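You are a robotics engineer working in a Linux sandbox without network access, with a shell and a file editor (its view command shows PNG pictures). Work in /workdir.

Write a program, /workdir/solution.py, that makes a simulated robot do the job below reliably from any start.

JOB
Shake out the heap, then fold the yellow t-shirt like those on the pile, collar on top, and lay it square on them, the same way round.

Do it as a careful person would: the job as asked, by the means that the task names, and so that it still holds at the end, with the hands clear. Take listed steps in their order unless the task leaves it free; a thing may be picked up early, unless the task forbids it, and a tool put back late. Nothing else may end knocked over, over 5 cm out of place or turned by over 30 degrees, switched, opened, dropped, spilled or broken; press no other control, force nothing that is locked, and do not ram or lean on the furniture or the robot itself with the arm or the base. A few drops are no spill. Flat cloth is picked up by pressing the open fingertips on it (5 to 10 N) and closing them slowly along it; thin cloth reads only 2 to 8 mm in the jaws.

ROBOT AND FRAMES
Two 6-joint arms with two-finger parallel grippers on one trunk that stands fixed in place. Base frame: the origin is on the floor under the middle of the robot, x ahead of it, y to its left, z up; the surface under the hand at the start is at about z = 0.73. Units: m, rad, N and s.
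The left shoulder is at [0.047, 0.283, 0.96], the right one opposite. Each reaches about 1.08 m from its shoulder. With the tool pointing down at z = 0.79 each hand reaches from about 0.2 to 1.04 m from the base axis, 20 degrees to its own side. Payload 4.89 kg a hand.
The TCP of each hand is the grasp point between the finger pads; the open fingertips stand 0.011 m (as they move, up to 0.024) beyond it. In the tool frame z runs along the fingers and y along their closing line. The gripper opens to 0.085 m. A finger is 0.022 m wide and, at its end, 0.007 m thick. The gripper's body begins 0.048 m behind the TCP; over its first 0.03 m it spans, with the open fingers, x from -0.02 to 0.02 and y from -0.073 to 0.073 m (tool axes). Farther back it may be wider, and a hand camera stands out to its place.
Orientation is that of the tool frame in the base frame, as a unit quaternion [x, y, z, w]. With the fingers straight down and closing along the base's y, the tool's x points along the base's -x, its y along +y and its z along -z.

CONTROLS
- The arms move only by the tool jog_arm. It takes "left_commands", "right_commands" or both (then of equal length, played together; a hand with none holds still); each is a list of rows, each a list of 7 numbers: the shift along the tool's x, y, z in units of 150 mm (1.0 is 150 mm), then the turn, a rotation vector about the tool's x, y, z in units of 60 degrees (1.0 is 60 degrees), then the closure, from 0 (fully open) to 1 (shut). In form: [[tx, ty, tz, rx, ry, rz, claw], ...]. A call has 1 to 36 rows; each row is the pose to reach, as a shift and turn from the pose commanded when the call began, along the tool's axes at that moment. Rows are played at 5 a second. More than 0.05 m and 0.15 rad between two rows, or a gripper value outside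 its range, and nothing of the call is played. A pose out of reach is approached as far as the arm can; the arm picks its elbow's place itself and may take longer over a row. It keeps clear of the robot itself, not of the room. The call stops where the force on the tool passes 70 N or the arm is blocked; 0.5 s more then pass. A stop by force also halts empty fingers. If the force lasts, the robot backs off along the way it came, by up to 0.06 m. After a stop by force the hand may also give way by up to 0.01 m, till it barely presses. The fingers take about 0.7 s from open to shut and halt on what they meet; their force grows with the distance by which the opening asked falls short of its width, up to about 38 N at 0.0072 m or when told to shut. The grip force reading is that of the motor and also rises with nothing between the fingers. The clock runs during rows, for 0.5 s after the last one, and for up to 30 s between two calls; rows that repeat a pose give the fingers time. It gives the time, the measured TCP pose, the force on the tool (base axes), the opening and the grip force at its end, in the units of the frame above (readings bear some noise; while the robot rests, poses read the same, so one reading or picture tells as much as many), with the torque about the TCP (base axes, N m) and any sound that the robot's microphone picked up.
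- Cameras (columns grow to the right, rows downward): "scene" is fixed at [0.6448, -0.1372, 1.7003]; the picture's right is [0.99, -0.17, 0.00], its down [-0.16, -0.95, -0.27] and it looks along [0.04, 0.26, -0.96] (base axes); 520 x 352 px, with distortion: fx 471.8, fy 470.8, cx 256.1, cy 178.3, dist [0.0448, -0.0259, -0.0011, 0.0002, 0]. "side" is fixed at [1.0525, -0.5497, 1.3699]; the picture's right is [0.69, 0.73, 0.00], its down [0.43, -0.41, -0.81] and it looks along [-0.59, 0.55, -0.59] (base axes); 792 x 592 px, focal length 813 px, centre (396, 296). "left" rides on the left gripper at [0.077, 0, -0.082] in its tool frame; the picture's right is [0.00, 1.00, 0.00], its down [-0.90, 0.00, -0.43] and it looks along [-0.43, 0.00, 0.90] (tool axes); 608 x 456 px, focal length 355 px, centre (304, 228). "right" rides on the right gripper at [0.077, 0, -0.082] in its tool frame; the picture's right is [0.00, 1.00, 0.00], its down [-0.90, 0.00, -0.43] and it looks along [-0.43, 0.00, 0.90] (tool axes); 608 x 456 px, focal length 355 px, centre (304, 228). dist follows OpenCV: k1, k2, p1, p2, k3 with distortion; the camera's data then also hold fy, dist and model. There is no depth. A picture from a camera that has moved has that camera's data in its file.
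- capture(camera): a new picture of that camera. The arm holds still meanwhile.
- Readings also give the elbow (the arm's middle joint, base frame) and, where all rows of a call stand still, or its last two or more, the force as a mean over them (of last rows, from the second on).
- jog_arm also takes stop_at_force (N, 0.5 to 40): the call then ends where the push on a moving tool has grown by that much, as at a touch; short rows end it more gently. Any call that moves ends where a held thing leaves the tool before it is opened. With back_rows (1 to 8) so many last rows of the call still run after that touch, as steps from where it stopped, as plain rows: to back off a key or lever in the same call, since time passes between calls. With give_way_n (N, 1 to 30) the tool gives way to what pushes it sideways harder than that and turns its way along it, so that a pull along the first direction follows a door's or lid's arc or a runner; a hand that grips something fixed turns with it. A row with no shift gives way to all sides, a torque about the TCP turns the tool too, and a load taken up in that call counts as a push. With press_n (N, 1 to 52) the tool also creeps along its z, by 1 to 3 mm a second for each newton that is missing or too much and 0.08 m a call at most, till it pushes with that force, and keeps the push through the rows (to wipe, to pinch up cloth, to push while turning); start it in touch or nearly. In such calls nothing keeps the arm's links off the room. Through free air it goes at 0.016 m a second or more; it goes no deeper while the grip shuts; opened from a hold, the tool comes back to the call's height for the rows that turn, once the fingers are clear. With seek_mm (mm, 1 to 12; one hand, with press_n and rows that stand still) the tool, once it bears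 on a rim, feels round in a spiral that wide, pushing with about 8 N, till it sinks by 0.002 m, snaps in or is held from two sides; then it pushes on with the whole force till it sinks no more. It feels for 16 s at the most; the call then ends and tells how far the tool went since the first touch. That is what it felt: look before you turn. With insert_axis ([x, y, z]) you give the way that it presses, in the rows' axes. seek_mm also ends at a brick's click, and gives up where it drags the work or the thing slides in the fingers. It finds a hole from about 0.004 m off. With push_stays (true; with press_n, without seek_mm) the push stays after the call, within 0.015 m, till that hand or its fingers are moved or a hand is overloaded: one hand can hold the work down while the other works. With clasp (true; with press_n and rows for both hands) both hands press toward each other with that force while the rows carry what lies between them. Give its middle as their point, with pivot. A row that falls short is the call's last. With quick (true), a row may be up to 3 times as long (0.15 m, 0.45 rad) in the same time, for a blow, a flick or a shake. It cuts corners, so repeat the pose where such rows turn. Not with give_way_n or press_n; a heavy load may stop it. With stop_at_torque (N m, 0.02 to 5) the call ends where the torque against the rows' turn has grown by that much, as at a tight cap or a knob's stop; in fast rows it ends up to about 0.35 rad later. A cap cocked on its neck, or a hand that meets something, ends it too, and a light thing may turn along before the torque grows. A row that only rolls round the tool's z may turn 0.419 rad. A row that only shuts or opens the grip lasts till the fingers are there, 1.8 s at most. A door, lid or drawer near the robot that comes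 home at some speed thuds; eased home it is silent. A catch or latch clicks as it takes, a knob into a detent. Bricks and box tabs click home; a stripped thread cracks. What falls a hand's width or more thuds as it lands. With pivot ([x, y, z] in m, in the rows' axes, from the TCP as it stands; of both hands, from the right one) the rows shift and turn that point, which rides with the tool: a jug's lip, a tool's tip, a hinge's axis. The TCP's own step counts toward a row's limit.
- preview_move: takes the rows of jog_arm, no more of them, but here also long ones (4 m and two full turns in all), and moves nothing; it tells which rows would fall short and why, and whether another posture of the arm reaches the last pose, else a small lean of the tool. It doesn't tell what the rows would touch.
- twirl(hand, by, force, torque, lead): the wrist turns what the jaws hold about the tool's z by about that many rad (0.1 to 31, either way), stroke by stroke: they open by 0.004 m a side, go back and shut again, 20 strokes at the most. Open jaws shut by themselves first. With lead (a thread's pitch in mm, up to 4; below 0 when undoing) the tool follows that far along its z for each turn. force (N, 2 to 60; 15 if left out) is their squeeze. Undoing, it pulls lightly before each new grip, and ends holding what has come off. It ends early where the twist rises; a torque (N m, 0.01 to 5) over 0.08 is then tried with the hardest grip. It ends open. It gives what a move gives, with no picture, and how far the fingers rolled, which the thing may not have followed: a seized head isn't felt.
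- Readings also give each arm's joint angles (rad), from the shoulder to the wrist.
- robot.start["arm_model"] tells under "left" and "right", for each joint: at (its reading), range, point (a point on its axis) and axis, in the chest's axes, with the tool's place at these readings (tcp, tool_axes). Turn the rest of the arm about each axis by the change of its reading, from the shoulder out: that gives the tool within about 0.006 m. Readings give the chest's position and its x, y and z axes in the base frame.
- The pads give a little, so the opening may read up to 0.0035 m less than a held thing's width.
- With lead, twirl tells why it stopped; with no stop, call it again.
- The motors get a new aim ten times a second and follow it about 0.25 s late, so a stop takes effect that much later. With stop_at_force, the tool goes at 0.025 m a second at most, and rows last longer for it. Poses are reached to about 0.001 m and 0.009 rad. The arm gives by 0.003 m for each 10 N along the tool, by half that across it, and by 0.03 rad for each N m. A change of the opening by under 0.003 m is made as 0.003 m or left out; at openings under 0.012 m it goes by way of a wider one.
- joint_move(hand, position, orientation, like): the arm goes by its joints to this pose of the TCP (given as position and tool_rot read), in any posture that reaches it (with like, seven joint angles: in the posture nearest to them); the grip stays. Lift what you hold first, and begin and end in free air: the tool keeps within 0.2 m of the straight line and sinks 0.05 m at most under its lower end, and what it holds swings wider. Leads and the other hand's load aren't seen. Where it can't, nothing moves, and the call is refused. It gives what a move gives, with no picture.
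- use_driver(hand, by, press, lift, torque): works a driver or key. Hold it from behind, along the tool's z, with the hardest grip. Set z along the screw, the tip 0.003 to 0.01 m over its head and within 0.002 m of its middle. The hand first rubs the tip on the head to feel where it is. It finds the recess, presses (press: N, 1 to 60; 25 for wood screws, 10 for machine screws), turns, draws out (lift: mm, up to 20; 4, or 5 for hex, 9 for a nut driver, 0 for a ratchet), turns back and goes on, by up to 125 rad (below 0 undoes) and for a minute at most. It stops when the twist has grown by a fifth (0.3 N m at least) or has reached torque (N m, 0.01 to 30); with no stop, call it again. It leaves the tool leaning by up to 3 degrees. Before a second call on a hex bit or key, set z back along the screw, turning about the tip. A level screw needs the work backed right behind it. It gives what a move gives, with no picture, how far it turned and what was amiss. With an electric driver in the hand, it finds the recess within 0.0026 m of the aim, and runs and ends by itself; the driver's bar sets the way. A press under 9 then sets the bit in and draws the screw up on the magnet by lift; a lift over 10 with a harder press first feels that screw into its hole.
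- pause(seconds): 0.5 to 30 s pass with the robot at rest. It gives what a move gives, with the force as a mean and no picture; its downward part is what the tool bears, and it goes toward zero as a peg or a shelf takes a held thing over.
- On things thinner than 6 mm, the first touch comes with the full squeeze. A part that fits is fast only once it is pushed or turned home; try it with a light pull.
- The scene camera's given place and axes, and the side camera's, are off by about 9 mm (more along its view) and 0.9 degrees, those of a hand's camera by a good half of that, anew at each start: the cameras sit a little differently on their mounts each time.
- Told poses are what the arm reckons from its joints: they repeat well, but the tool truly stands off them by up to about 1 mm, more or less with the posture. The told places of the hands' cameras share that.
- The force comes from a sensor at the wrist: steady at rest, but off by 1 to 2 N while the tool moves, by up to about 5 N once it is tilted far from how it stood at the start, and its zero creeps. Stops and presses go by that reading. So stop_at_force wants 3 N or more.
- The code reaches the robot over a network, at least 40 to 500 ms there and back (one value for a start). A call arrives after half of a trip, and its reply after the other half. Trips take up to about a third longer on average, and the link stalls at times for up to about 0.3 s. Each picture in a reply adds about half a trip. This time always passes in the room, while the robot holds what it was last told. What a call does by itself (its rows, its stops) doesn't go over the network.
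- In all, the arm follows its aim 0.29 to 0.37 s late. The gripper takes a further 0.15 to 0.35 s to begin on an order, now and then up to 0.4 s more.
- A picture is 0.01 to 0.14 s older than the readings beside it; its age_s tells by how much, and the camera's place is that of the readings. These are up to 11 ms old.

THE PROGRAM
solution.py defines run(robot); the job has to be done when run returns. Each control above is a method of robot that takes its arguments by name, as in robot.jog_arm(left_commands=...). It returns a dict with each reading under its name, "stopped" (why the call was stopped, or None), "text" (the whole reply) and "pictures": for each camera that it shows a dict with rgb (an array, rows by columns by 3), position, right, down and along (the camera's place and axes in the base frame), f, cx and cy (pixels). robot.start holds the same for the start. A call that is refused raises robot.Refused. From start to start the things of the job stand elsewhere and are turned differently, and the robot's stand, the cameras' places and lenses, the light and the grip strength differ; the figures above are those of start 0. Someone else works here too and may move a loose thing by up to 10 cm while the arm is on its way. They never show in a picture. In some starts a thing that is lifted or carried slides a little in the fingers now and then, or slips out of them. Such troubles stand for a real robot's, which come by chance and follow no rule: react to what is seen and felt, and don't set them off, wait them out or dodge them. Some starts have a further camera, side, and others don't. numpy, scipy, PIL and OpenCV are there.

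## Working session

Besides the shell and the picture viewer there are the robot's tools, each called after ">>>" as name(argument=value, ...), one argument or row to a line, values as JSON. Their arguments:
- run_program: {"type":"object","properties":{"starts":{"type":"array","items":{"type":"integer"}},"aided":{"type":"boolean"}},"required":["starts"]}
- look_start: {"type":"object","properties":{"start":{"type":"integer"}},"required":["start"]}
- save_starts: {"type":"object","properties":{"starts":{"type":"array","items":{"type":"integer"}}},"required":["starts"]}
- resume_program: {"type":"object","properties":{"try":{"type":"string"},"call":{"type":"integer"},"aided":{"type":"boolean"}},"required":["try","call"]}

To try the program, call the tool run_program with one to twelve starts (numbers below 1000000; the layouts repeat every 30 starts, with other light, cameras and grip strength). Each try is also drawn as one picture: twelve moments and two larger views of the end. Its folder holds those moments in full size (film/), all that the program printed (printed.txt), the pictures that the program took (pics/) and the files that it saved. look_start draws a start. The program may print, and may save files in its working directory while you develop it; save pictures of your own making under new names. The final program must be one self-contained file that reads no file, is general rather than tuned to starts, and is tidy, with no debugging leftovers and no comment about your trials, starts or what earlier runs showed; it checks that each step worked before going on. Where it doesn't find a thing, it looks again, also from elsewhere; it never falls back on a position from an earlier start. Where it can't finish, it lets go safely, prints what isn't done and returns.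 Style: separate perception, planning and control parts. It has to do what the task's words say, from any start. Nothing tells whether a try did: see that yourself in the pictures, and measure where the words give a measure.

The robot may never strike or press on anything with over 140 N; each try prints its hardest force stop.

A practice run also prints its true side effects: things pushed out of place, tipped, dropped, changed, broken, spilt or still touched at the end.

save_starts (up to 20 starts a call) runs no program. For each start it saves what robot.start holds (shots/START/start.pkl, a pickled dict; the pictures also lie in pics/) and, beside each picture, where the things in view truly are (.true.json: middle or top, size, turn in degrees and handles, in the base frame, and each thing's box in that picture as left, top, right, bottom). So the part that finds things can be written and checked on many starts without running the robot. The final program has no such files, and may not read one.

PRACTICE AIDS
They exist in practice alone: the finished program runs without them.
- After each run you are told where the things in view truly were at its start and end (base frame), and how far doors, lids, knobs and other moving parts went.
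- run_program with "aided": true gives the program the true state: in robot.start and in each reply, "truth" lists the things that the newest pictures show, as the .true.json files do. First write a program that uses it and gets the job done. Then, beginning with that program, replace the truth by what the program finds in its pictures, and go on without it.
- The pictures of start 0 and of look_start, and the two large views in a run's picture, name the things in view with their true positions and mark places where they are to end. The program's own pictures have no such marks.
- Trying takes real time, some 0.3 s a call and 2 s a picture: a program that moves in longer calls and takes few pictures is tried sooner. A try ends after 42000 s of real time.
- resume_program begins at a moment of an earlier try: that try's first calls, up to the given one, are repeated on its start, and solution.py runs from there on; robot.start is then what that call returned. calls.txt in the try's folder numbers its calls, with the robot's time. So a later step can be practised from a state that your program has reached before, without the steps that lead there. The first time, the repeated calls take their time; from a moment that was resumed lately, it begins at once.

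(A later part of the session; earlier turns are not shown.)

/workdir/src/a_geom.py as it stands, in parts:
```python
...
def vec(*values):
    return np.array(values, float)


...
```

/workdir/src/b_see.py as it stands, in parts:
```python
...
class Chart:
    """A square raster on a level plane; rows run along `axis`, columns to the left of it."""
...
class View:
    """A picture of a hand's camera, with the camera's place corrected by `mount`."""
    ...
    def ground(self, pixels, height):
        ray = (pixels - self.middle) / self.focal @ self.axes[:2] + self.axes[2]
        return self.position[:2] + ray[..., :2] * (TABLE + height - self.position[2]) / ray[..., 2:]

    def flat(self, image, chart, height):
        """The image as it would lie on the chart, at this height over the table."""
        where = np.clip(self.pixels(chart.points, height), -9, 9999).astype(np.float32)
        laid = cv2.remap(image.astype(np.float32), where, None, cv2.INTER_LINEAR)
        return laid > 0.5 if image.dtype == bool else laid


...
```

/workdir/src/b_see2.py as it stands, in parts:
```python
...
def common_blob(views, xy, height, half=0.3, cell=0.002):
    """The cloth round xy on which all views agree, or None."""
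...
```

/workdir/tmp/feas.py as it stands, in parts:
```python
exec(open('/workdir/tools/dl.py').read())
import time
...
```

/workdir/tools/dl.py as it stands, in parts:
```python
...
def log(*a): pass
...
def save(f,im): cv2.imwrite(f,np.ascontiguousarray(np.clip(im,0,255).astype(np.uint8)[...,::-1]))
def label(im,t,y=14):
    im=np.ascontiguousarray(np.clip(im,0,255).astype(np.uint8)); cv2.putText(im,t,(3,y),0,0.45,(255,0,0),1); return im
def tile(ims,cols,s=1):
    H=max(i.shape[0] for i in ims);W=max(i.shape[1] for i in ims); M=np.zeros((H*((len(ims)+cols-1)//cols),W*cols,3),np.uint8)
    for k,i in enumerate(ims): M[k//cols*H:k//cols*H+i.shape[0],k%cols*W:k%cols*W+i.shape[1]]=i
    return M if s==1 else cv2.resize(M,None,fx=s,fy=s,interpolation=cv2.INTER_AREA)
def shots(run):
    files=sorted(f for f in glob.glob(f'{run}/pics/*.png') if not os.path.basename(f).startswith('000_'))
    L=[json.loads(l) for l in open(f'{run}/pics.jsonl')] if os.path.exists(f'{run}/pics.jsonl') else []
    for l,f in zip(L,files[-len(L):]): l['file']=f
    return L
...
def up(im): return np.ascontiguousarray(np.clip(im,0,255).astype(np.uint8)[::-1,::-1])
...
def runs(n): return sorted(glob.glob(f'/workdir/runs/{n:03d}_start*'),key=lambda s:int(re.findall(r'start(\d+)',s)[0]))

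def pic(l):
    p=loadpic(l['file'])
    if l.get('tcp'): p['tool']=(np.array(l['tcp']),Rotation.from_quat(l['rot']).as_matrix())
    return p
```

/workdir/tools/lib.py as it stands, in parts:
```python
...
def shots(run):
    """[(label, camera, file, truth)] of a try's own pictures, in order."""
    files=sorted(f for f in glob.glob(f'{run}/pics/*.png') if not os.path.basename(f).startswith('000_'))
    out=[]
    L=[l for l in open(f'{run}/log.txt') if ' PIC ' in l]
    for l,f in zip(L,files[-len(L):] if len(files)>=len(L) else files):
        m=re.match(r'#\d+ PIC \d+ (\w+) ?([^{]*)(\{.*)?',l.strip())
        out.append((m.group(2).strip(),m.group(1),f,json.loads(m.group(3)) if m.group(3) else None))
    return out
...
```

>>> run_program(
  starts=[3,7,8,13,14,15,20,23,24,25,28,27],
  aided=true,
)

```text
start 3: the program ran to its end; ended at 153 s after 54 calls; force stops 0; side effects: none; picture: runs/010_start3/film.png
truly, at the start (base frame, m): yellow t-shirt middle [0.778, -0.007, 0.762], its own corners (two of the hem, then the upper outer ends) [[0.699, -0.001, 0.731], [0.772, -0.003, 0.731], [0.814, -0.112, 0.731], [0.735, 0.077, 0.731]], the middle of its top edge [0.858, -0.041, 0.735], 21% lying open; red tape gun middle [0.756, 0.474, 0.759], turned 10.0 degrees
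truly, at the end (base frame, m): yellow t-shirt middle [0.716, -0.661, 0.796], its own corners (two of the hem, then the upper outer ends) [[0.742, -0.564, 0.752], [0.73, -0.566, 0.769], [0.828, -0.71, 0.753], [0.737, -0.549, 0.743]], the middle of its top edge [0.776, -0.655, 0.795], 24% lying open; folded yellow t-shirt middle [0.689, -0.685, 0.769], turned -74.0 degrees; folded yellow t-shirt middle [0.693, -0.677, 0.748], turned -77.0 degrees; pile board middle [0.693, -0.679, 0.734], turned -76.0 degrees; red tape gun middle [0.756, 0.474, 0.759], turned 10.0 degrees

start 7: the program ran to its end; ended at 172 s after 54 calls; force stops 0; side effects: none; picture: runs/010_start7/film.png
truly, at the start (base frame, m): yellow t-shirt middle [0.754, 0.187, 0.762], its own corners (two of the hem, then the upper outer ends) [[0.676, 0.172, 0.731], [0.746, 0.19, 0.731], [0.816, 0.096, 0.731], [0.689, 0.256, 0.731]], the middle of its top edge [0.84, 0.176, 0.735], 20% lying open; red tape gun middle [0.706, 0.674, 0.759], turned 10.0 degrees
truly, at the end (base frame, m): yellow t-shirt middle [0.637, -0.341, 0.784], its own corners (two of the hem, then the upper outer ends) [[0.742, -0.249, 0.736], [0.694, -0.421, 0.793], [0.629, -0.373, 0.79], [0.711, -0.202, 0.74]], the middle of its top edge [0.722, -0.365, 0.781], 33% lying open; folded yellow t-shirt middle [0.608, -0.374, 0.769], turned -113.0 degrees; pile board middle [0.644, -0.369, 0.734], turned -104.0 degrees

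start 8: the program ran to its end; ended at 170 s after 54 calls; force stops 0; side effects: none; picture: runs/010_start8/film.png
truly, at the start (base frame, m): yellow t-shirt middle [0.763, 0.068, 0.762], its own corners (two of the hem, then the upper outer ends) [[0.685, 0.077, 0.731], [0.757, 0.073, 0.731], [0.796, -0.038, 0.731], [0.722, 0.153, 0.731]], the middle of its top edge [0.842, 0.032, 0.735], 20% lying open; red tape gun middle [0.706, 0.524, 0.759], turned 10.0 degrees
truly, at the end (base frame, m): yellow t-shirt middle [0.606, -0.558, 0.784], its own corners (two of the hem, then the upper outer ends) [[0.729, -0.462, 0.732], [0.651, -0.658, 0.781], [0.58, -0.623, 0.803], [0.632, -0.422, 0.736]], the middle of its top edge [0.687, -0.616, 0.781], 32% lying open; folded yellow t-shirt middle [0.609, -0.591, 0.769], turned -111.0 degrees; folded yellow t-shirt middle [0.617, -0.587, 0.748], turned -114.0 degrees; pile board middle [0.616, -0.589, 0.734], turned -113.0 degrees; red tape gun middle [0.706, 0.524, 0.759], turned 10.0 degrees

start 13: the program ran to its end; ended at 147 s after 52 calls; force stops 0; side effects: none; picture: runs/010_start13/film.png
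truly, at the start (base frame, m): yellow t-shirt middle [0.613, -0.012, 0.762], its own corners (two of the hem, then the upper outer ends) [[0.535, 0.0, 0.731], [0.607, -0.007, 0.731], [0.641, -0.119, 0.731], [0.575, 0.074, 0.731]], the middle of its top edge [0.69, -0.052, 0.735], 20% lying open; red tape gun middle [0.606, 0.474, 0.759], turned 10.0 degrees
truly, at the end (base frame, m): yellow t-shirt middle [0.541, -0.514, 0.794], its own corners (two of the hem, then the upper outer ends) [[0.564, -0.428, 0.795], [0.635, -0.505, 0.799], [0.6, -0.561, 0.788], [0.531, -0.473, 0.791]], the middle of its top edge [0.634, -0.469, 0.787], 26% lying open; folded yellow t-shirt middle [0.53, -0.527, 0.769], turned -61.0 degrees; folded yellow t-shirt middle [0.534, -0.517, 0.748], turned -63.0 degrees; pile board middle [0.535, -0.519, 0.734], turned -62.0 degrees; red tape gun middle [0.606, 0.474, 0.759], turned 10.0 degrees

start 14: the program crashed; ended at 7 s after 4 calls; force stops 0; side effects: none; picture: runs/010_start14/film.png
truly, at the start (base frame, m): yellow t-shirt middle [0.566, 0.056, 0.762], its own corners (two of the hem, then the upper outer ends) [[0.492, 0.085, 0.731], [0.561, 0.062, 0.731], [0.569, -0.054, 0.731], [0.548, 0.149, 0.731]], the middle of its top edge [0.632, 0.001, 0.735], 20% lying open; red tape gun middle [0.556, 0.524, 0.759], turned 10.0 degrees; folded yellow t-shirt middle [0.488, -0.506, 0.769], turned -76.0 degrees; folded yellow t-shirt middle [0.492, -0.499, 0.748], turned -79.0 degrees; pile board middle [0.492, -0.501, 0.734], turned -78.0 degrees
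truly, at the end (base frame, m): yellow t-shirt middle [0.566, 0.056, 0.762], its own corners (two of the hem, then the upper outer ends) [[0.492, 0.085, 0.731], [0.561, 0.062, 0.731], [0.569, -0.054, 0.731], [0.548, 0.149, 0.731]], the middle of its top edge [0.632, 0.001, 0.735], 20% lying open; red tape gun middle [0.556, 0.524, 0.759], turned 10.0 degrees; folded yellow t-shirt middle [0.488, -0.506, 0.769], turned -76.0 degrees; folded yellow t-shirt middle [0.492, -0.499, 0.748], turned -79.0 degrees; pile board middle [0.492, -0.501, 0.734], turned -78.0 degrees
Traceback (most recent call last):
  File "solution.py", line 950, in run
    Job(robot).run(var)
    ~~~~~~~~~~~~~~^^^^^
  File "solution.py", line 872, in run
    views.append(self.view_from(plan_look(xy, distance, (yaw,), pitch, up, aside), 0.1))
                 ~~~~~~~~~~~~~~^^^^^^^^^^^^^^^^^^^^^^^^^^^^^^^^^^^^^^^^^^^^^^^^^^^^^^^^
  File "solution.py", line 842, in view_from
    self.hands.travel({"right": goal, "left": parked("left", goal[Y] if y is None else y)})
    ~~~~~~~~~~~~~~~~~^^^^^^^^^^^^^^^^^^^^^^^^^^^^^^^^^^^^^^^^^^^^^^^^^^^^^^^^^^^^^^^^^^^^^^
  File "solution.py", line 825, in travel
    if self.play(plan_travel(self.now, goals)):
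                 ~~~~~~~~~~~^^^^^^^^^^^^^^^^^
  File "solution.py", line 534, in plan_travel
    raise Trouble("the arms have no clear way")
<run_path>.Trouble: the arms have no clear way

start 15: the program ran to its end; ended at 155 s after 54 calls; force stops 0; side effects: none; picture: runs/010_start15/film.png
truly, at the start (base frame, m): yellow t-shirt middle [0.709, 0.008, 0.762], its own corners (two of the hem, then the upper outer ends) [[0.63, 0.008, 0.731], [0.703, 0.012, 0.731], [0.754, -0.093, 0.731], [0.658, 0.088, 0.731]], the middle of its top edge [0.792, -0.018, 0.735], 20% lying open; red tape gun middle [0.706, 0.474, 0.759], turned 10.0 degrees
truly, at the end (base frame, m): yellow t-shirt middle [0.588, -0.616, 0.803], its own corners (two of the hem, then the upper outer ends) [[0.64, -0.603, 0.781], [0.582, -0.654, 0.781], [0.647, -0.64, 0.784], [0.664, -0.592, 0.802]], the middle of its top edge [0.675, -0.668, 0.781], 23% lying open; folded yellow t-shirt middle [0.582, -0.61, 0.769], turned -110.0 degrees; folded yellow t-shirt middle [0.589, -0.606, 0.748], turned -113.0 degrees; pile board middle [0.588, -0.607, 0.734], turned -111.0 degrees; red tape gun middle [0.706, 0.474, 0.759], turned 10.0 degrees

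start 20: the program ran to its end; ended at 168 s after 53 calls; force stops 0; side effects: none; picture: runs/010_start20/film.png
truly, at the start (base frame, m): yellow t-shirt middle [0.786, 0.111, 0.762], its own corners (two of the hem, then the upper outer ends) [[0.707, 0.103, 0.731], [0.779, 0.115, 0.731], [0.839, 0.015, 0.731], [0.728, 0.186, 0.731]], the middle of its top edge [0.87, 0.093, 0.735], 21% lying open; red tape gun middle [0.706, 0.524, 0.759], turned 10.0 degrees
truly, at the end (base frame, m): yellow t-shirt middle [0.647, -0.431, 0.789], its own corners (two of the hem, then the upper outer ends) [[0.733, -0.38, 0.752], [0.709, -0.482, 0.791], [0.651, -0.474, 0.801], [0.696, -0.337, 0.738]], the middle of its top edge [0.739, -0.403, 0.781], 29% lying open; folded yellow t-shirt middle [0.662, -0.467, 0.769], turned -102.0 degrees; folded yellow t-shirt middle [0.668, -0.462, 0.748], turned -104.0 degrees; pile board middle [0.668, -0.463, 0.734], turned -103.0 degrees; red tape gun middle [0.706, 0.524, 0.759], turned 10.0 degrees

start 23: the program crashed; ended at 25 s after 16 calls; force stops 0; side effects: none; picture: runs/010_start23/film.png
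truly, at the start (base frame, m): yellow t-shirt middle [0.759, 0.259, 0.762], its own corners (two of the hem, then the upper outer ends) [[0.681, 0.267, 0.731], [0.753, 0.264, 0.731], [0.793, 0.153, 0.731], [0.718, 0.343, 0.731]], the middle of its top edge [0.838, 0.223, 0.735], 21% lying open; red tape gun middle [0.706, 0.674, 0.759], turned 10.0 degrees; folded yellow t-shirt middle [0.653, -0.401, 0.769], turned -92.0 degrees; folded yellow t-shirt middle [0.659, -0.395, 0.748], turned -94.0 degrees; pile board middle [0.658, -0.397, 0.734], turned -93.0 degrees
truly, at the end (base frame, m): yellow t-shirt middle [0.759, 0.259, 0.762], its own corners (two of the hem, then the upper outer ends) [[0.681, 0.267, 0.731], [0.753, 0.264, 0.731], [0.793, 0.153, 0.731], [0.718, 0.343, 0.731]], the middle of its top edge [0.838, 0.223, 0.735], 21% lying open; red tape gun middle [0.706, 0.674, 0.759], turned 10.0 degrees
Traceback (most recent call last):
  File "solution.py", line 950, in run
    Job(robot).run(var)
    ~~~~~~~~~~~~~~^^^^^
  File "solution.py", line 893, in run
    self.handle(shake_ways(ends, line, var), at_top=shake, step=0.04)
    ~~~~~~~~~~~^^^^^^^^^^^^^^^^^^^^^^^^^^^^^^^^^^^^^^^^^^^^^^^^^^^^^^
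  File "solution.py", line 853, in handle
    hands.travel({s: w[0] for s, w in plan.items()})
    ~~~~~~~~~~~~^^^^^^^^^^^^^^^^^^^^^^^^^^^^^^^^^^^^
  File "solution.py", line 825, in travel
    if self.play(plan_travel(self.now, goals)):
                 ~~~~~~~~~~~^^^^^^^^^^^^^^^^^
  File "solution.py", line 534, in plan_travel
    raise Trouble("the arms have no clear way")
<run_path>.Trouble: the arms have no clear way

start 24: the program ran to its end; ended at 146 s after 53 calls; force stops 0; side effects: none; picture: runs/010_start24/film.png
truly, at the start (base frame, m): yellow t-shirt middle [0.6, -0.017, 0.762], its own corners (two of the hem, then the upper outer ends) [[0.526, 0.011, 0.731], [0.596, -0.01, 0.731], [0.606, -0.127, 0.731], [0.581, 0.076, 0.731]], the middle of its top edge [0.668, -0.07, 0.735], 20% lying open; red tape gun middle [0.606, 0.474, 0.759], turned 10.0 degrees
truly, at the end (base frame, m): yellow t-shirt middle [0.553, -0.567, 0.8], its own corners (two of the hem, then the upper outer ends) [[0.596, -0.499, 0.788], [0.585, -0.589, 0.781], [0.674, -0.587, 0.76], [0.641, -0.478, 0.762]], the middle of its top edge [0.587, -0.54, 0.783], 27% lying open; folded yellow t-shirt middle [0.535, -0.569, 0.769], turned -72.0 degrees; folded yellow t-shirt middle [0.538, -0.561, 0.748], turned -74.0 degrees; pile board middle [0.538, -0.563, 0.734], turned -73.0 degrees; red tape gun middle [0.606, 0.474, 0.759], turned 10.0 degrees

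start 25: the program ran to its end; ended at 163 s after 52 calls; force stops 0; side effects: none; picture: runs/010_start25/film.png
truly, at the start (base frame, m): yellow t-shirt middle [0.794, -0.018, 0.762], its own corners (two of the hem, then the upper outer ends) [[0.717, 0.001, 0.731], [0.788, -0.012, 0.731], [0.812, -0.127, 0.731], [0.764, 0.072, 0.731]], the middle of its top edge [0.867, -0.064, 0.735], 21% lying open; red tape gun middle [0.756, 0.474, 0.759], turned 10.0 degrees
truly, at the end (base frame, m): yellow t-shirt middle [0.677, 0.026, 0.748], its own corners (two of the hem, then the upper outer ends) [[0.601, 0.106, 0.767], [0.707, 0.126, 0.74], [0.731, 0.035, 0.756], [0.666, 0.0, 0.735]], the middle of its top edge [0.682, 0.124, 0.744], 26% lying open; folded yellow t-shirt middle [0.621, -0.564, 0.769], turned -104.0 degrees; folded yellow t-shirt middle [0.628, -0.559, 0.748], turned -106.0 degrees; pile board middle [0.627, -0.56, 0.734], turned -105.0 degrees; red tape gun middle [0.756, 0.474, 0.759], turned 10.0 degrees

start 28: the program ran to its end; ended at 159 s after 53 calls; force stops 0; side effects: none; picture: runs/010_start28/film.png
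truly, at the start (base frame, m): yellow t-shirt middle [0.708, 0.085, 0.762], its own corners (two of the hem, then the upper outer ends) [[0.631, 0.103, 0.731], [0.703, 0.091, 0.731], [0.728, -0.023, 0.731], [0.677, 0.174, 0.731]], the middle of its top edge [0.783, 0.04, 0.735], 20% lying open; red tape gun middle [0.656, 0.524, 0.759], turned 10.0 degrees
truly, at the end (base frame, m): yellow t-shirt middle [0.456, -0.613, 0.791], its own corners (two of the hem, then the upper outer ends) [[0.536, -0.518, 0.795], [0.57, -0.635, 0.8], [0.457, -0.698, 0.796], [0.466, -0.516, 0.799]], the middle of its top edge [0.561, -0.618, 0.797], 30% lying open; folded yellow t-shirt middle [0.48, -0.623, 0.769], turned -84.0 degrees; folded yellow t-shirt middle [0.485, -0.616, 0.748], turned -86.0 degrees; pile board middle [0.485, -0.618, 0.734], turned -85.0 degrees; red tape gun middle [0.656, 0.524, 0.759], turned 10.0 degrees

start 27: the program ran to its end; ended at 159 s after 54 calls; force stops 0; side effects: none; picture: runs/010_start27/film.png
truly, at the start (base frame, m): yellow t-shirt middle [0.643, -0.034, 0.762], its own corners (two of the hem, then the upper outer ends) [[0.567, -0.011, 0.731], [0.638, -0.028, 0.731], [0.655, -0.144, 0.731], [0.618, 0.057, 0.731]], the middle of its top edge [0.714, -0.084, 0.735], 20% lying open; red tape gun middle [0.656, 0.424, 0.759], turned 10.0 degrees
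truly, at the end (base frame, m): yellow t-shirt middle [0.565, -0.73, 0.798], its own corners (two of the hem, then the upper outer ends) [[0.612, -0.656, 0.781], [0.604, -0.732, 0.781], [0.614, -0.757, 0.807], [0.598, -0.646, 0.788]], the middle of its top edge [0.652, -0.719, 0.823], 26% lying open; folded yellow t-shirt middle [0.566, -0.732, 0.769], turned -66.0 degrees; folded yellow t-shirt middle [0.569, -0.725, 0.748], turned -69.0 degrees; pile board middle [0.569, -0.726, 0.734], turned -68.0 degrees; red tape gun middle [0.656, 0.424, 0.759], turned 10.0 degrees
```

```bash
cd /workdir; cat > tools/sheet.py <<'E'
exec(open('/workdir/tools/dl.py').read())
def mount_of(r):
    for l in open(r+'/log.txt'):
        if l.startswith('pile ') or l.startswith('mount '): return np.array(json.loads(l[l.rindex('['):]))
    return np.zeros(6)
def cut(l,m,half,size,h=0.006):
    v=View(pic(l),m); c=v.ground(vec(304,135),h); b=common_blob([v],c,h,0.36)
    c=c if b is None else (b.rim.min(0)+b.rim.max(0))/2
    ch=Chart(c,half,2*half/size); return up(v.flat(v.rgb,ch,h))[:size,:size]
def sheet(rs,tags,size=250,out='/workdir/tmp/a.png'):
    ims=[]
    for r in rs:
        L=shots(r); m=mount_of(r)
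        for t,half in tags:
            k=0
            if isinstance(t,tuple): t,k=t
            l=[x for x in L if x['tag']==t and x['cam']=='right']
            ims.append(label(cut(l[k],m,half,size,0.055 if t.startswith('T') else 0.006),r.split('start')[1]+' '+t) if len(l)>(k if k>=0 else -k-1) else np.zeros((size,size,3),np.uint8))
    return ims
E
cat > tmp/v.py <<'E'
exec(open('/workdir/tools/sheet.py').read())
rs=[r for r in runs(10) if not r.endswith(('t14','t23'))]
T=[('S1',.27),('S2',.25),('F1',.25),('F2',.23),('X',.17),('T',.18)]
save('tmp/a.png',tile(sheet(rs[:5],T,260),6)); save('tmp/b.png',tile(sheet(rs[5:],T,260),6))
E
python3 tmp/v.py
```

```text
(no output)
```

View /workdir/tmp/a.png

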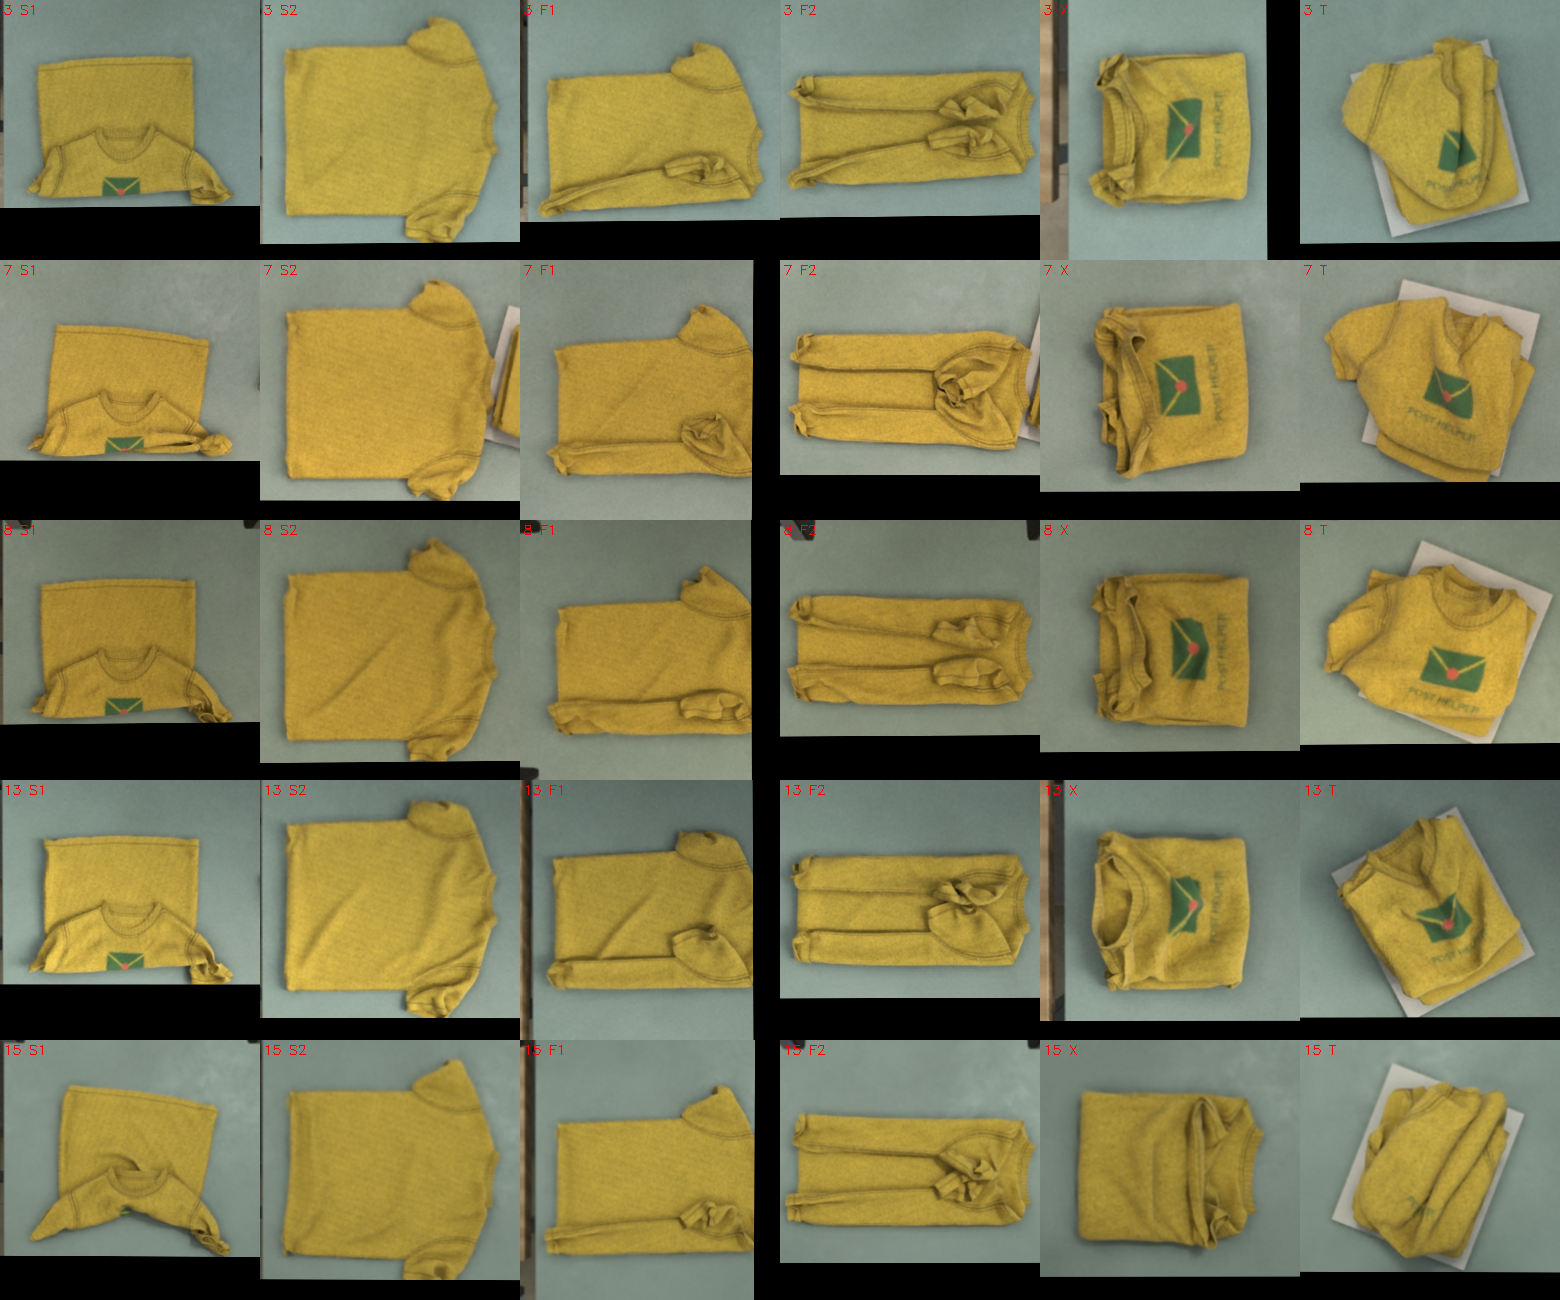

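View /workdir/tmp/b.png

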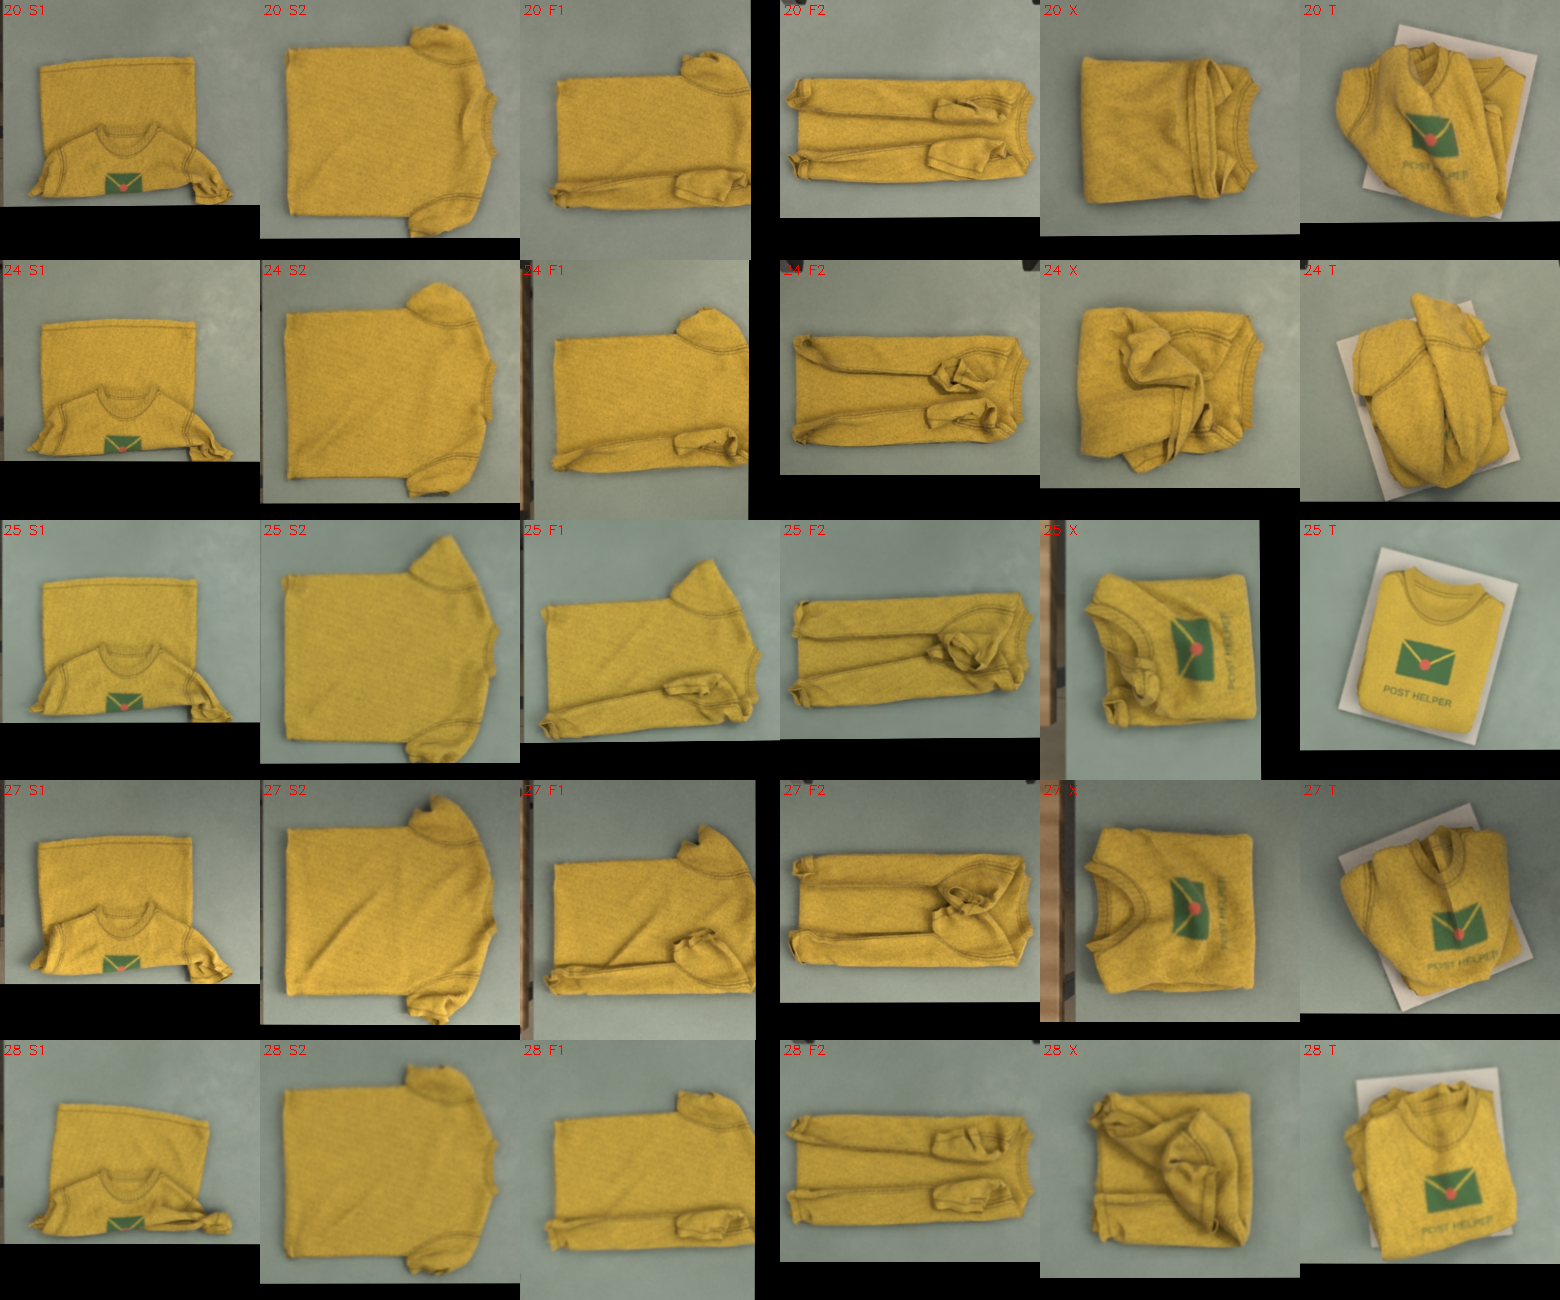

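```bash
cd /workdir; python3 - <<'E'
import re,glob
for r in sorted(glob.glob('runs/010_start*')):
    T={};out=[]
    for l in open(r+'/log.txt'):
        m=re.match(r'#\d+ t=([\d.]+) (\w+) (\d+) rows (\d+)s(.*)',l)
        if m:
            T[m[2]]=T.get(m[2],0)+int(m[4])
            o=re.findall(r'f\[[^\]]*, ([-\d.]+)\] o(0.00\d+|0.01\d+)',m[5]); note=re.sub(r'[lr]\[.*?o0\.\d+','',m[5]).strip()
            if o: out.append(m[2]+':'+','.join('%s/%.0f'%(a[:-2],float(b)*1e4) for a,b in o))
            if note: out.append('<<'+m[2]+' '+note[:150]+'>>')
    print(r[-7:],T,sum(T.values())//60); print('   ',*out)
E
grep -v '^#' runs/010_start27/log.txt | cut -c1-200; grep -E '^#' runs/010_start27/log.txt | grep -v PIC | cut -c1-30 | tr '\n' ';'; ls -la --time-style=full-iso runs/010_start27 | head -20
```

```text
start13 {'survey': 63, 'heap': 13, 'S1': 786, 'S2': 804, 'F1': 687, 'F2': 340, 'X': 477, 'T': 350} 58
    S1:8/44,8/48 S1:-1/40,-1/48 S1:-1/40,0/48 S2:9/44,9/40 S2:-0/28,-0/40 F1:10/36,8/40 F2:10/28,8/40 X:8/36,13/36 T:0/36
start14 {'survey': 18} 0
   
start15 {'survey': 73, 'heap': 15, 'S1': 804, 'S2': 813, 'F1': 505, 'F2': 420, 'X': 450, 'T': 529} 60
    S1:4/52,8/48 S1:-2/32,3/43 S1:-2/32,3/43 S2:9/48,11/43 S2:0/43,0/36 F1:11/36,10/36 F2:11/28,10/36 X:11/60,11/69 T:-2/36 T:0/36
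start20 {'survey': 69, 'heap': 23, 'S1': 868, 'S2': 735, 'F1': 441, 'F2': 511, 'X': 512, 'T': 605} 62
    S1:7/69,6/44 S1:1/60,-2/44 S1:1/60,-1/44 S2:9/39,6/39 S2:0/37,0/37 F1:9/39,7/32 F2:7/39,4/39 X:16/37,10/48 T:26/76 T:-1/71
start23 {'survey': 60, 'heap': 15} 1
   
start24 {'survey': 58, 'heap': 14, 'S1': 723, 'S2': 712, 'F1': 658, 'F2': 672, 'X': 279, 'T': 453} 59
    S1:6/44,6/53 S1:-1/44,0/53 S1:0/44,0/53 S2:7/40,8/35 S2:-1/35,0/33 F1:10/35,5/53 F2:7/40,6/48 X:12/44 T:-1/35 T:-1/35
start25 {'survey': 67, 'heap': 23, 'S1': 875, 'S2': 796, 'F1': 520, 'F2': 425, 'X': 483, 'T': 461} 60
    S1:6/57,6/48 S1:0/57,-1/45 S1:1/57,0/45 S2:7/36,9/48 S2:-0/33,-1/39 F1:10/27,13/36 F2:8/27,8/45 X:6/33,8/21 T:24/75 T:3/69 <<T right hand out of reach, approached as far as the arm can: row 6 (row 6: joint 3 at its end (1 is at the shoulder); short by 0.005 m and 0.087 rad)>>
start27 {'survey': 61, 'heap': 15, 'S1': 743, 'S2': 709, 'F1': 679, 'F2': 730, 'X': 603, 'T': 544} 68
    S1:4/43,5/43 S1:-2/43,-1/43 S1:-2/43,0/43 S2:7/41,7/49 S2:-1/41,0/41 F1:10/35,6/43 F2:9/35,6/43 X:10/65,9/27 T:18/51 T:-0/49 T:0/49
start28 {'survey': 60, 'heap': 17, 'S1': 911, 'S2': 818, 'F1': 620, 'F2': 662, 'X': 474, 'T': 523} 68
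    S1:16/65,11/55 S1:-1/60,-1/55 S1:-1/60,0/55 S2:8/45,10/47 S2:-1/40,-0/45 F1:9/40,13/40 F2:10/40,6/45 X:9/32,7/0 T:24/65 T:0/60
_start3 {'survey': 57, 'heap': 13, 'S1': 731, 'S2': 650, 'F1': 583, 'F2': 550, 'X': 513, 'T': 578} 61
    S1:4/48,9/44 S1:-2/48,-1/44 S1:-2/48,-1/44 S2:6/40,10/53 S2:0/40,-0/44 F1:10/61,9/53 F2:8/44,8/44 X:7/40,10/57 T:-0/36 T:-0/36 T:1/36
_start7 {'survey': 70, 'heap': 16, 'S1': 1409, 'S2': 1062, 'F1': 555, 'F2': 253, 'X': 401, 'T': 511} 71
    S1:15/68,8/53 S1:-3/60,-1/48 S1:-2/60,-0/48 S2:6/36,7/41 S2:-0/36,-0/36 F1:11/27,7/36 F2:11/27,8/32 X:10/53,19/172 T:0/65 T:-2/60 T:2/48
_start8 {'survey': 59, 'heap': 17, 'S1': 968, 'S2': 795, 'F1': 712, 'F2': 578, 'X': 533, 'T': 413} 67
    S1:4/48,6/41 S1:-2/44,-2/41 S1:-2/44,-1/41 S2:6/41,6/41 S2:0/41,-1/37 F1:8/37,8/33 F2:8/37,5/37 X:7/70,10/81 T:0/44 T:-1/41
variant {'cuff': 0.04, 'inset': 0.01, 'gap': 0.03, 'tilt': 0.7, 'arch': 0.65, 'alpha': 0.15, 'cross': 1, 'xarch': 0.6, 'xinset': 0.024, 'xgap': 0.035, 'carry': 'end', 'tinset': 0.012, 'tgap': 0.055, '
seams [0.0579, 0.0222]
pile [0.5631, -0.732] 0.4096 0.215 0.1789 0.0414 0.1516 [0.0013, -0.0008, -0.0057, 0.0047, 0.0031, 0.0016]
table 0.295 0.135
price 1.3828
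hem [[0.669, 0.0557], [0.6802, -0.2607]]
price 10.6872
shirt [0.6248, -0.1172] -1.566 0.3942 0.3181 0.1327
price 0.3282
shirt [0.6228, -0.1147] -1.5572 [0.095, 0.095, 0.096, 0.097, 0.094]
price 0.1722
strip [0.6269, -0.1074] -1.5872 0.4156 0.195 0.9397
price 3.2805
packet [0.6287, -0.0005] 1.5569 0.208 0.2029 0.9043
price 0.0014
#1 t=3.1 survey 11 rows 9s l[0;#3 t=6.1 survey 10 rows 10s l[;#5 t=8.7 survey 9 rows 9s l[0.;#7 t=11.5 survey 9 rows 9s l[0;#9 t=14.6 survey 11 rows 11s l;#11 t=18.6 survey 15 rows 13s ;#13 t=20.9 heap 7 rows 8s l[0.;#15 t=23.2 heap 3 rows 7s l[0.;#17 t=27.3 S1 10 rows 12s l[0.;#18 t=31.3 S1 8 rows 191s l[0.;#19 t=35.4 S1 16 rows 227s l[0;#20 t=38.1 S1 6 rows 127s l[0.;#21 t=43.2 S1 19 rows 177s l[0;#22 t=46.8 S1 14 rows 9s l[0.5;#24 t=50.4 S2 12 rows 11s l[0.;#25 t=57.5 S2 6 rows 243s l[0.;#26 t=65.5 S2 36 rows 258s l[0;#27 t=69.6 S2 14 rows 188s l[0;#28 t=72.8 S2 12 rows 9s l[0.5;#30 t=76.4 F1 13 rows 11s l[0.;#31 t=83.5 F1 6 rows 348s l[0.;#32 t=88.0 F1 16 rows 290s l[0;#33 t=93.8 F1 25 rows 30s l[0.;#35 t=97.4 F2 11 rows 14s l[0.;#36 t=104.2 F2 6 rows 457s l[0;#37 t=108.5 F2 16 rows 247s l[;#38 t=112.8 F2 14 rows 12s l[0;#40 t=117.7 X 16 rows 16s l[0.;#41 t=124.6 X 6 rows 313s r[0.;#42 t=129.9 X 20 rows 217s r[0;#43 t=132.8 X 11 rows 57s l[0.;#45 t=135.1 T 7 rows 7s l[0.5,;#46 t=139.7 T 6 rows 142s r[0.;#47 t=142.0 T 8 rows 78s r[0.6;#49 t=150.0 T 36 rows 207s r[0;#50 t=153.9 T 11 rows 100s r[0;#51 t=157.0 T 11 rows 6s l[0.5;#53 t=158.8 T 5 rows 4s l[0.5,;total 1252
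drwxr-xr-x  4 agent agent    4096 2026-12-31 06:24:07.648031672 +0000 .
drwxr-xr-x 57 agent agent    4096 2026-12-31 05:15:42.319858517 +0000 ..
-rw-r--r--  1 agent agent     976 1970-01-01 00:00:00.000000000 +0000 calls.txt
drwxr-xr-x  2 agent agent    4096 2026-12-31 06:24:07.640031672 +0000 film
-rw-r--r--  1 agent agent 1180935 1970-01-01 00:00:00.000000000 +0000 film.png
-rw-r--r--  1 agent agent    9950 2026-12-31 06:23:47.416030819 +0000 log.txt
drwxr-xr-x  2 agent agent    4096 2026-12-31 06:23:47.408580242 +0000 pics
-rw-r--r--  1 agent agent   13050 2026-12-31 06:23:47.416030819 +0000 pics.jsonl
-rw-r--r--  1 agent agent       0 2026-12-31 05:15:42.829345566 +0000 printed.txt
-rw-r--r--  1 agent agent   45512 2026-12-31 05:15:42.324120134 +0000 solution.py
```

View /workdir/runs/010_start28/film.png

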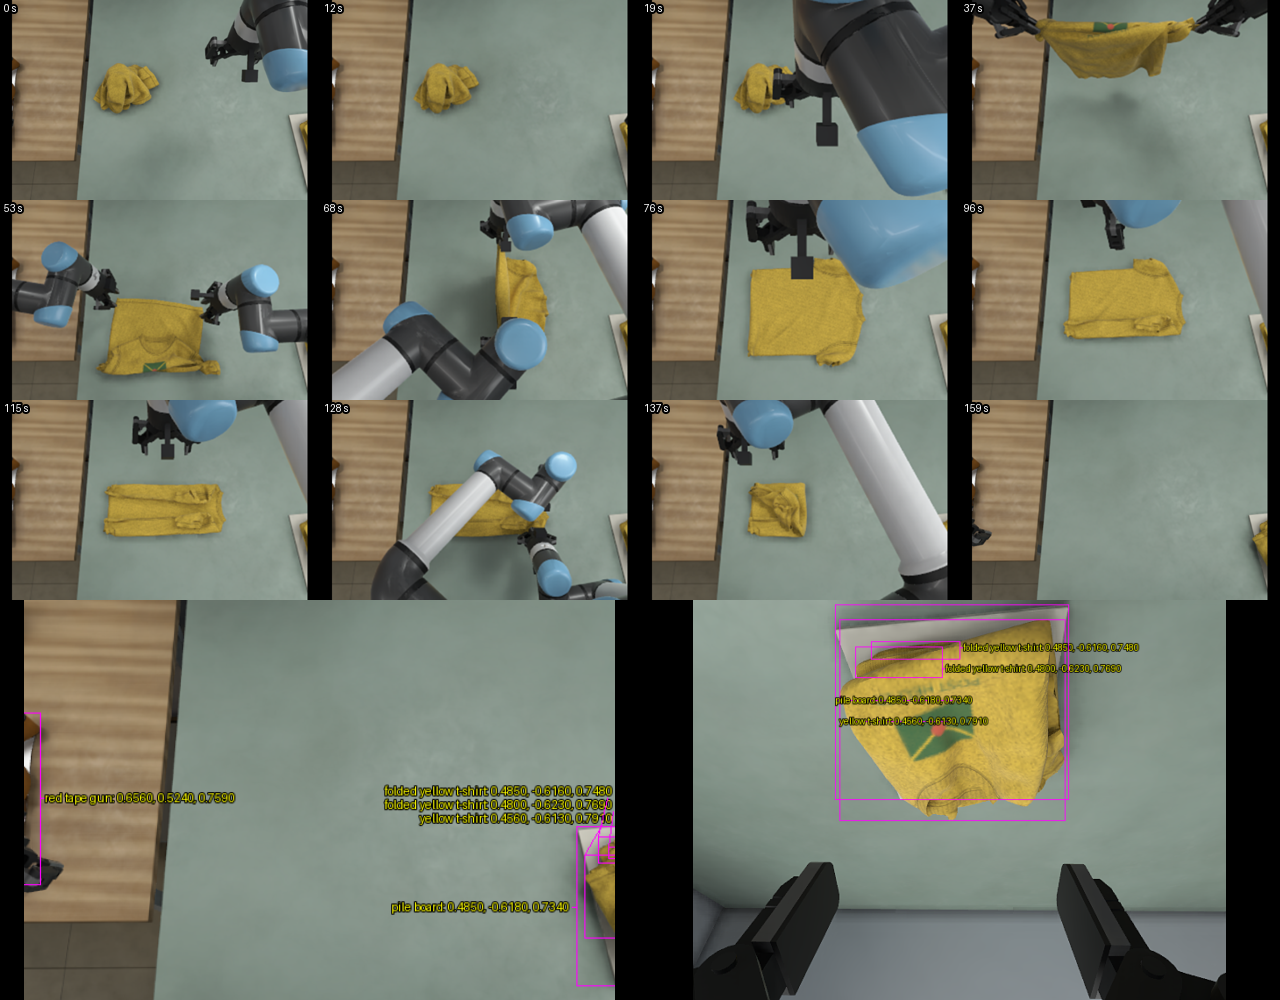

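```bash
cd /workdir; ls; wc -l src/*.py tools/*.py
```

```text
dev
pics
runs
shots
solution.py
src
start0
tmp
tools
  100 src/a_geom.py
  116 src/b_see.py
  194 src/b_see2.py
  186 src/c_arm.py
  138 src/d_plan.py
   34 src/dev.py
   65 src/e_control.py
  117 src/x_fold.py
   29 src/x_survey.py
   34 tools/dl.py
   34 tools/fake.py
   38 tools/lib.py
   18 tools/mont.py
   19 tools/sheet.py
   22 tools/synth.py
 1144 total
```

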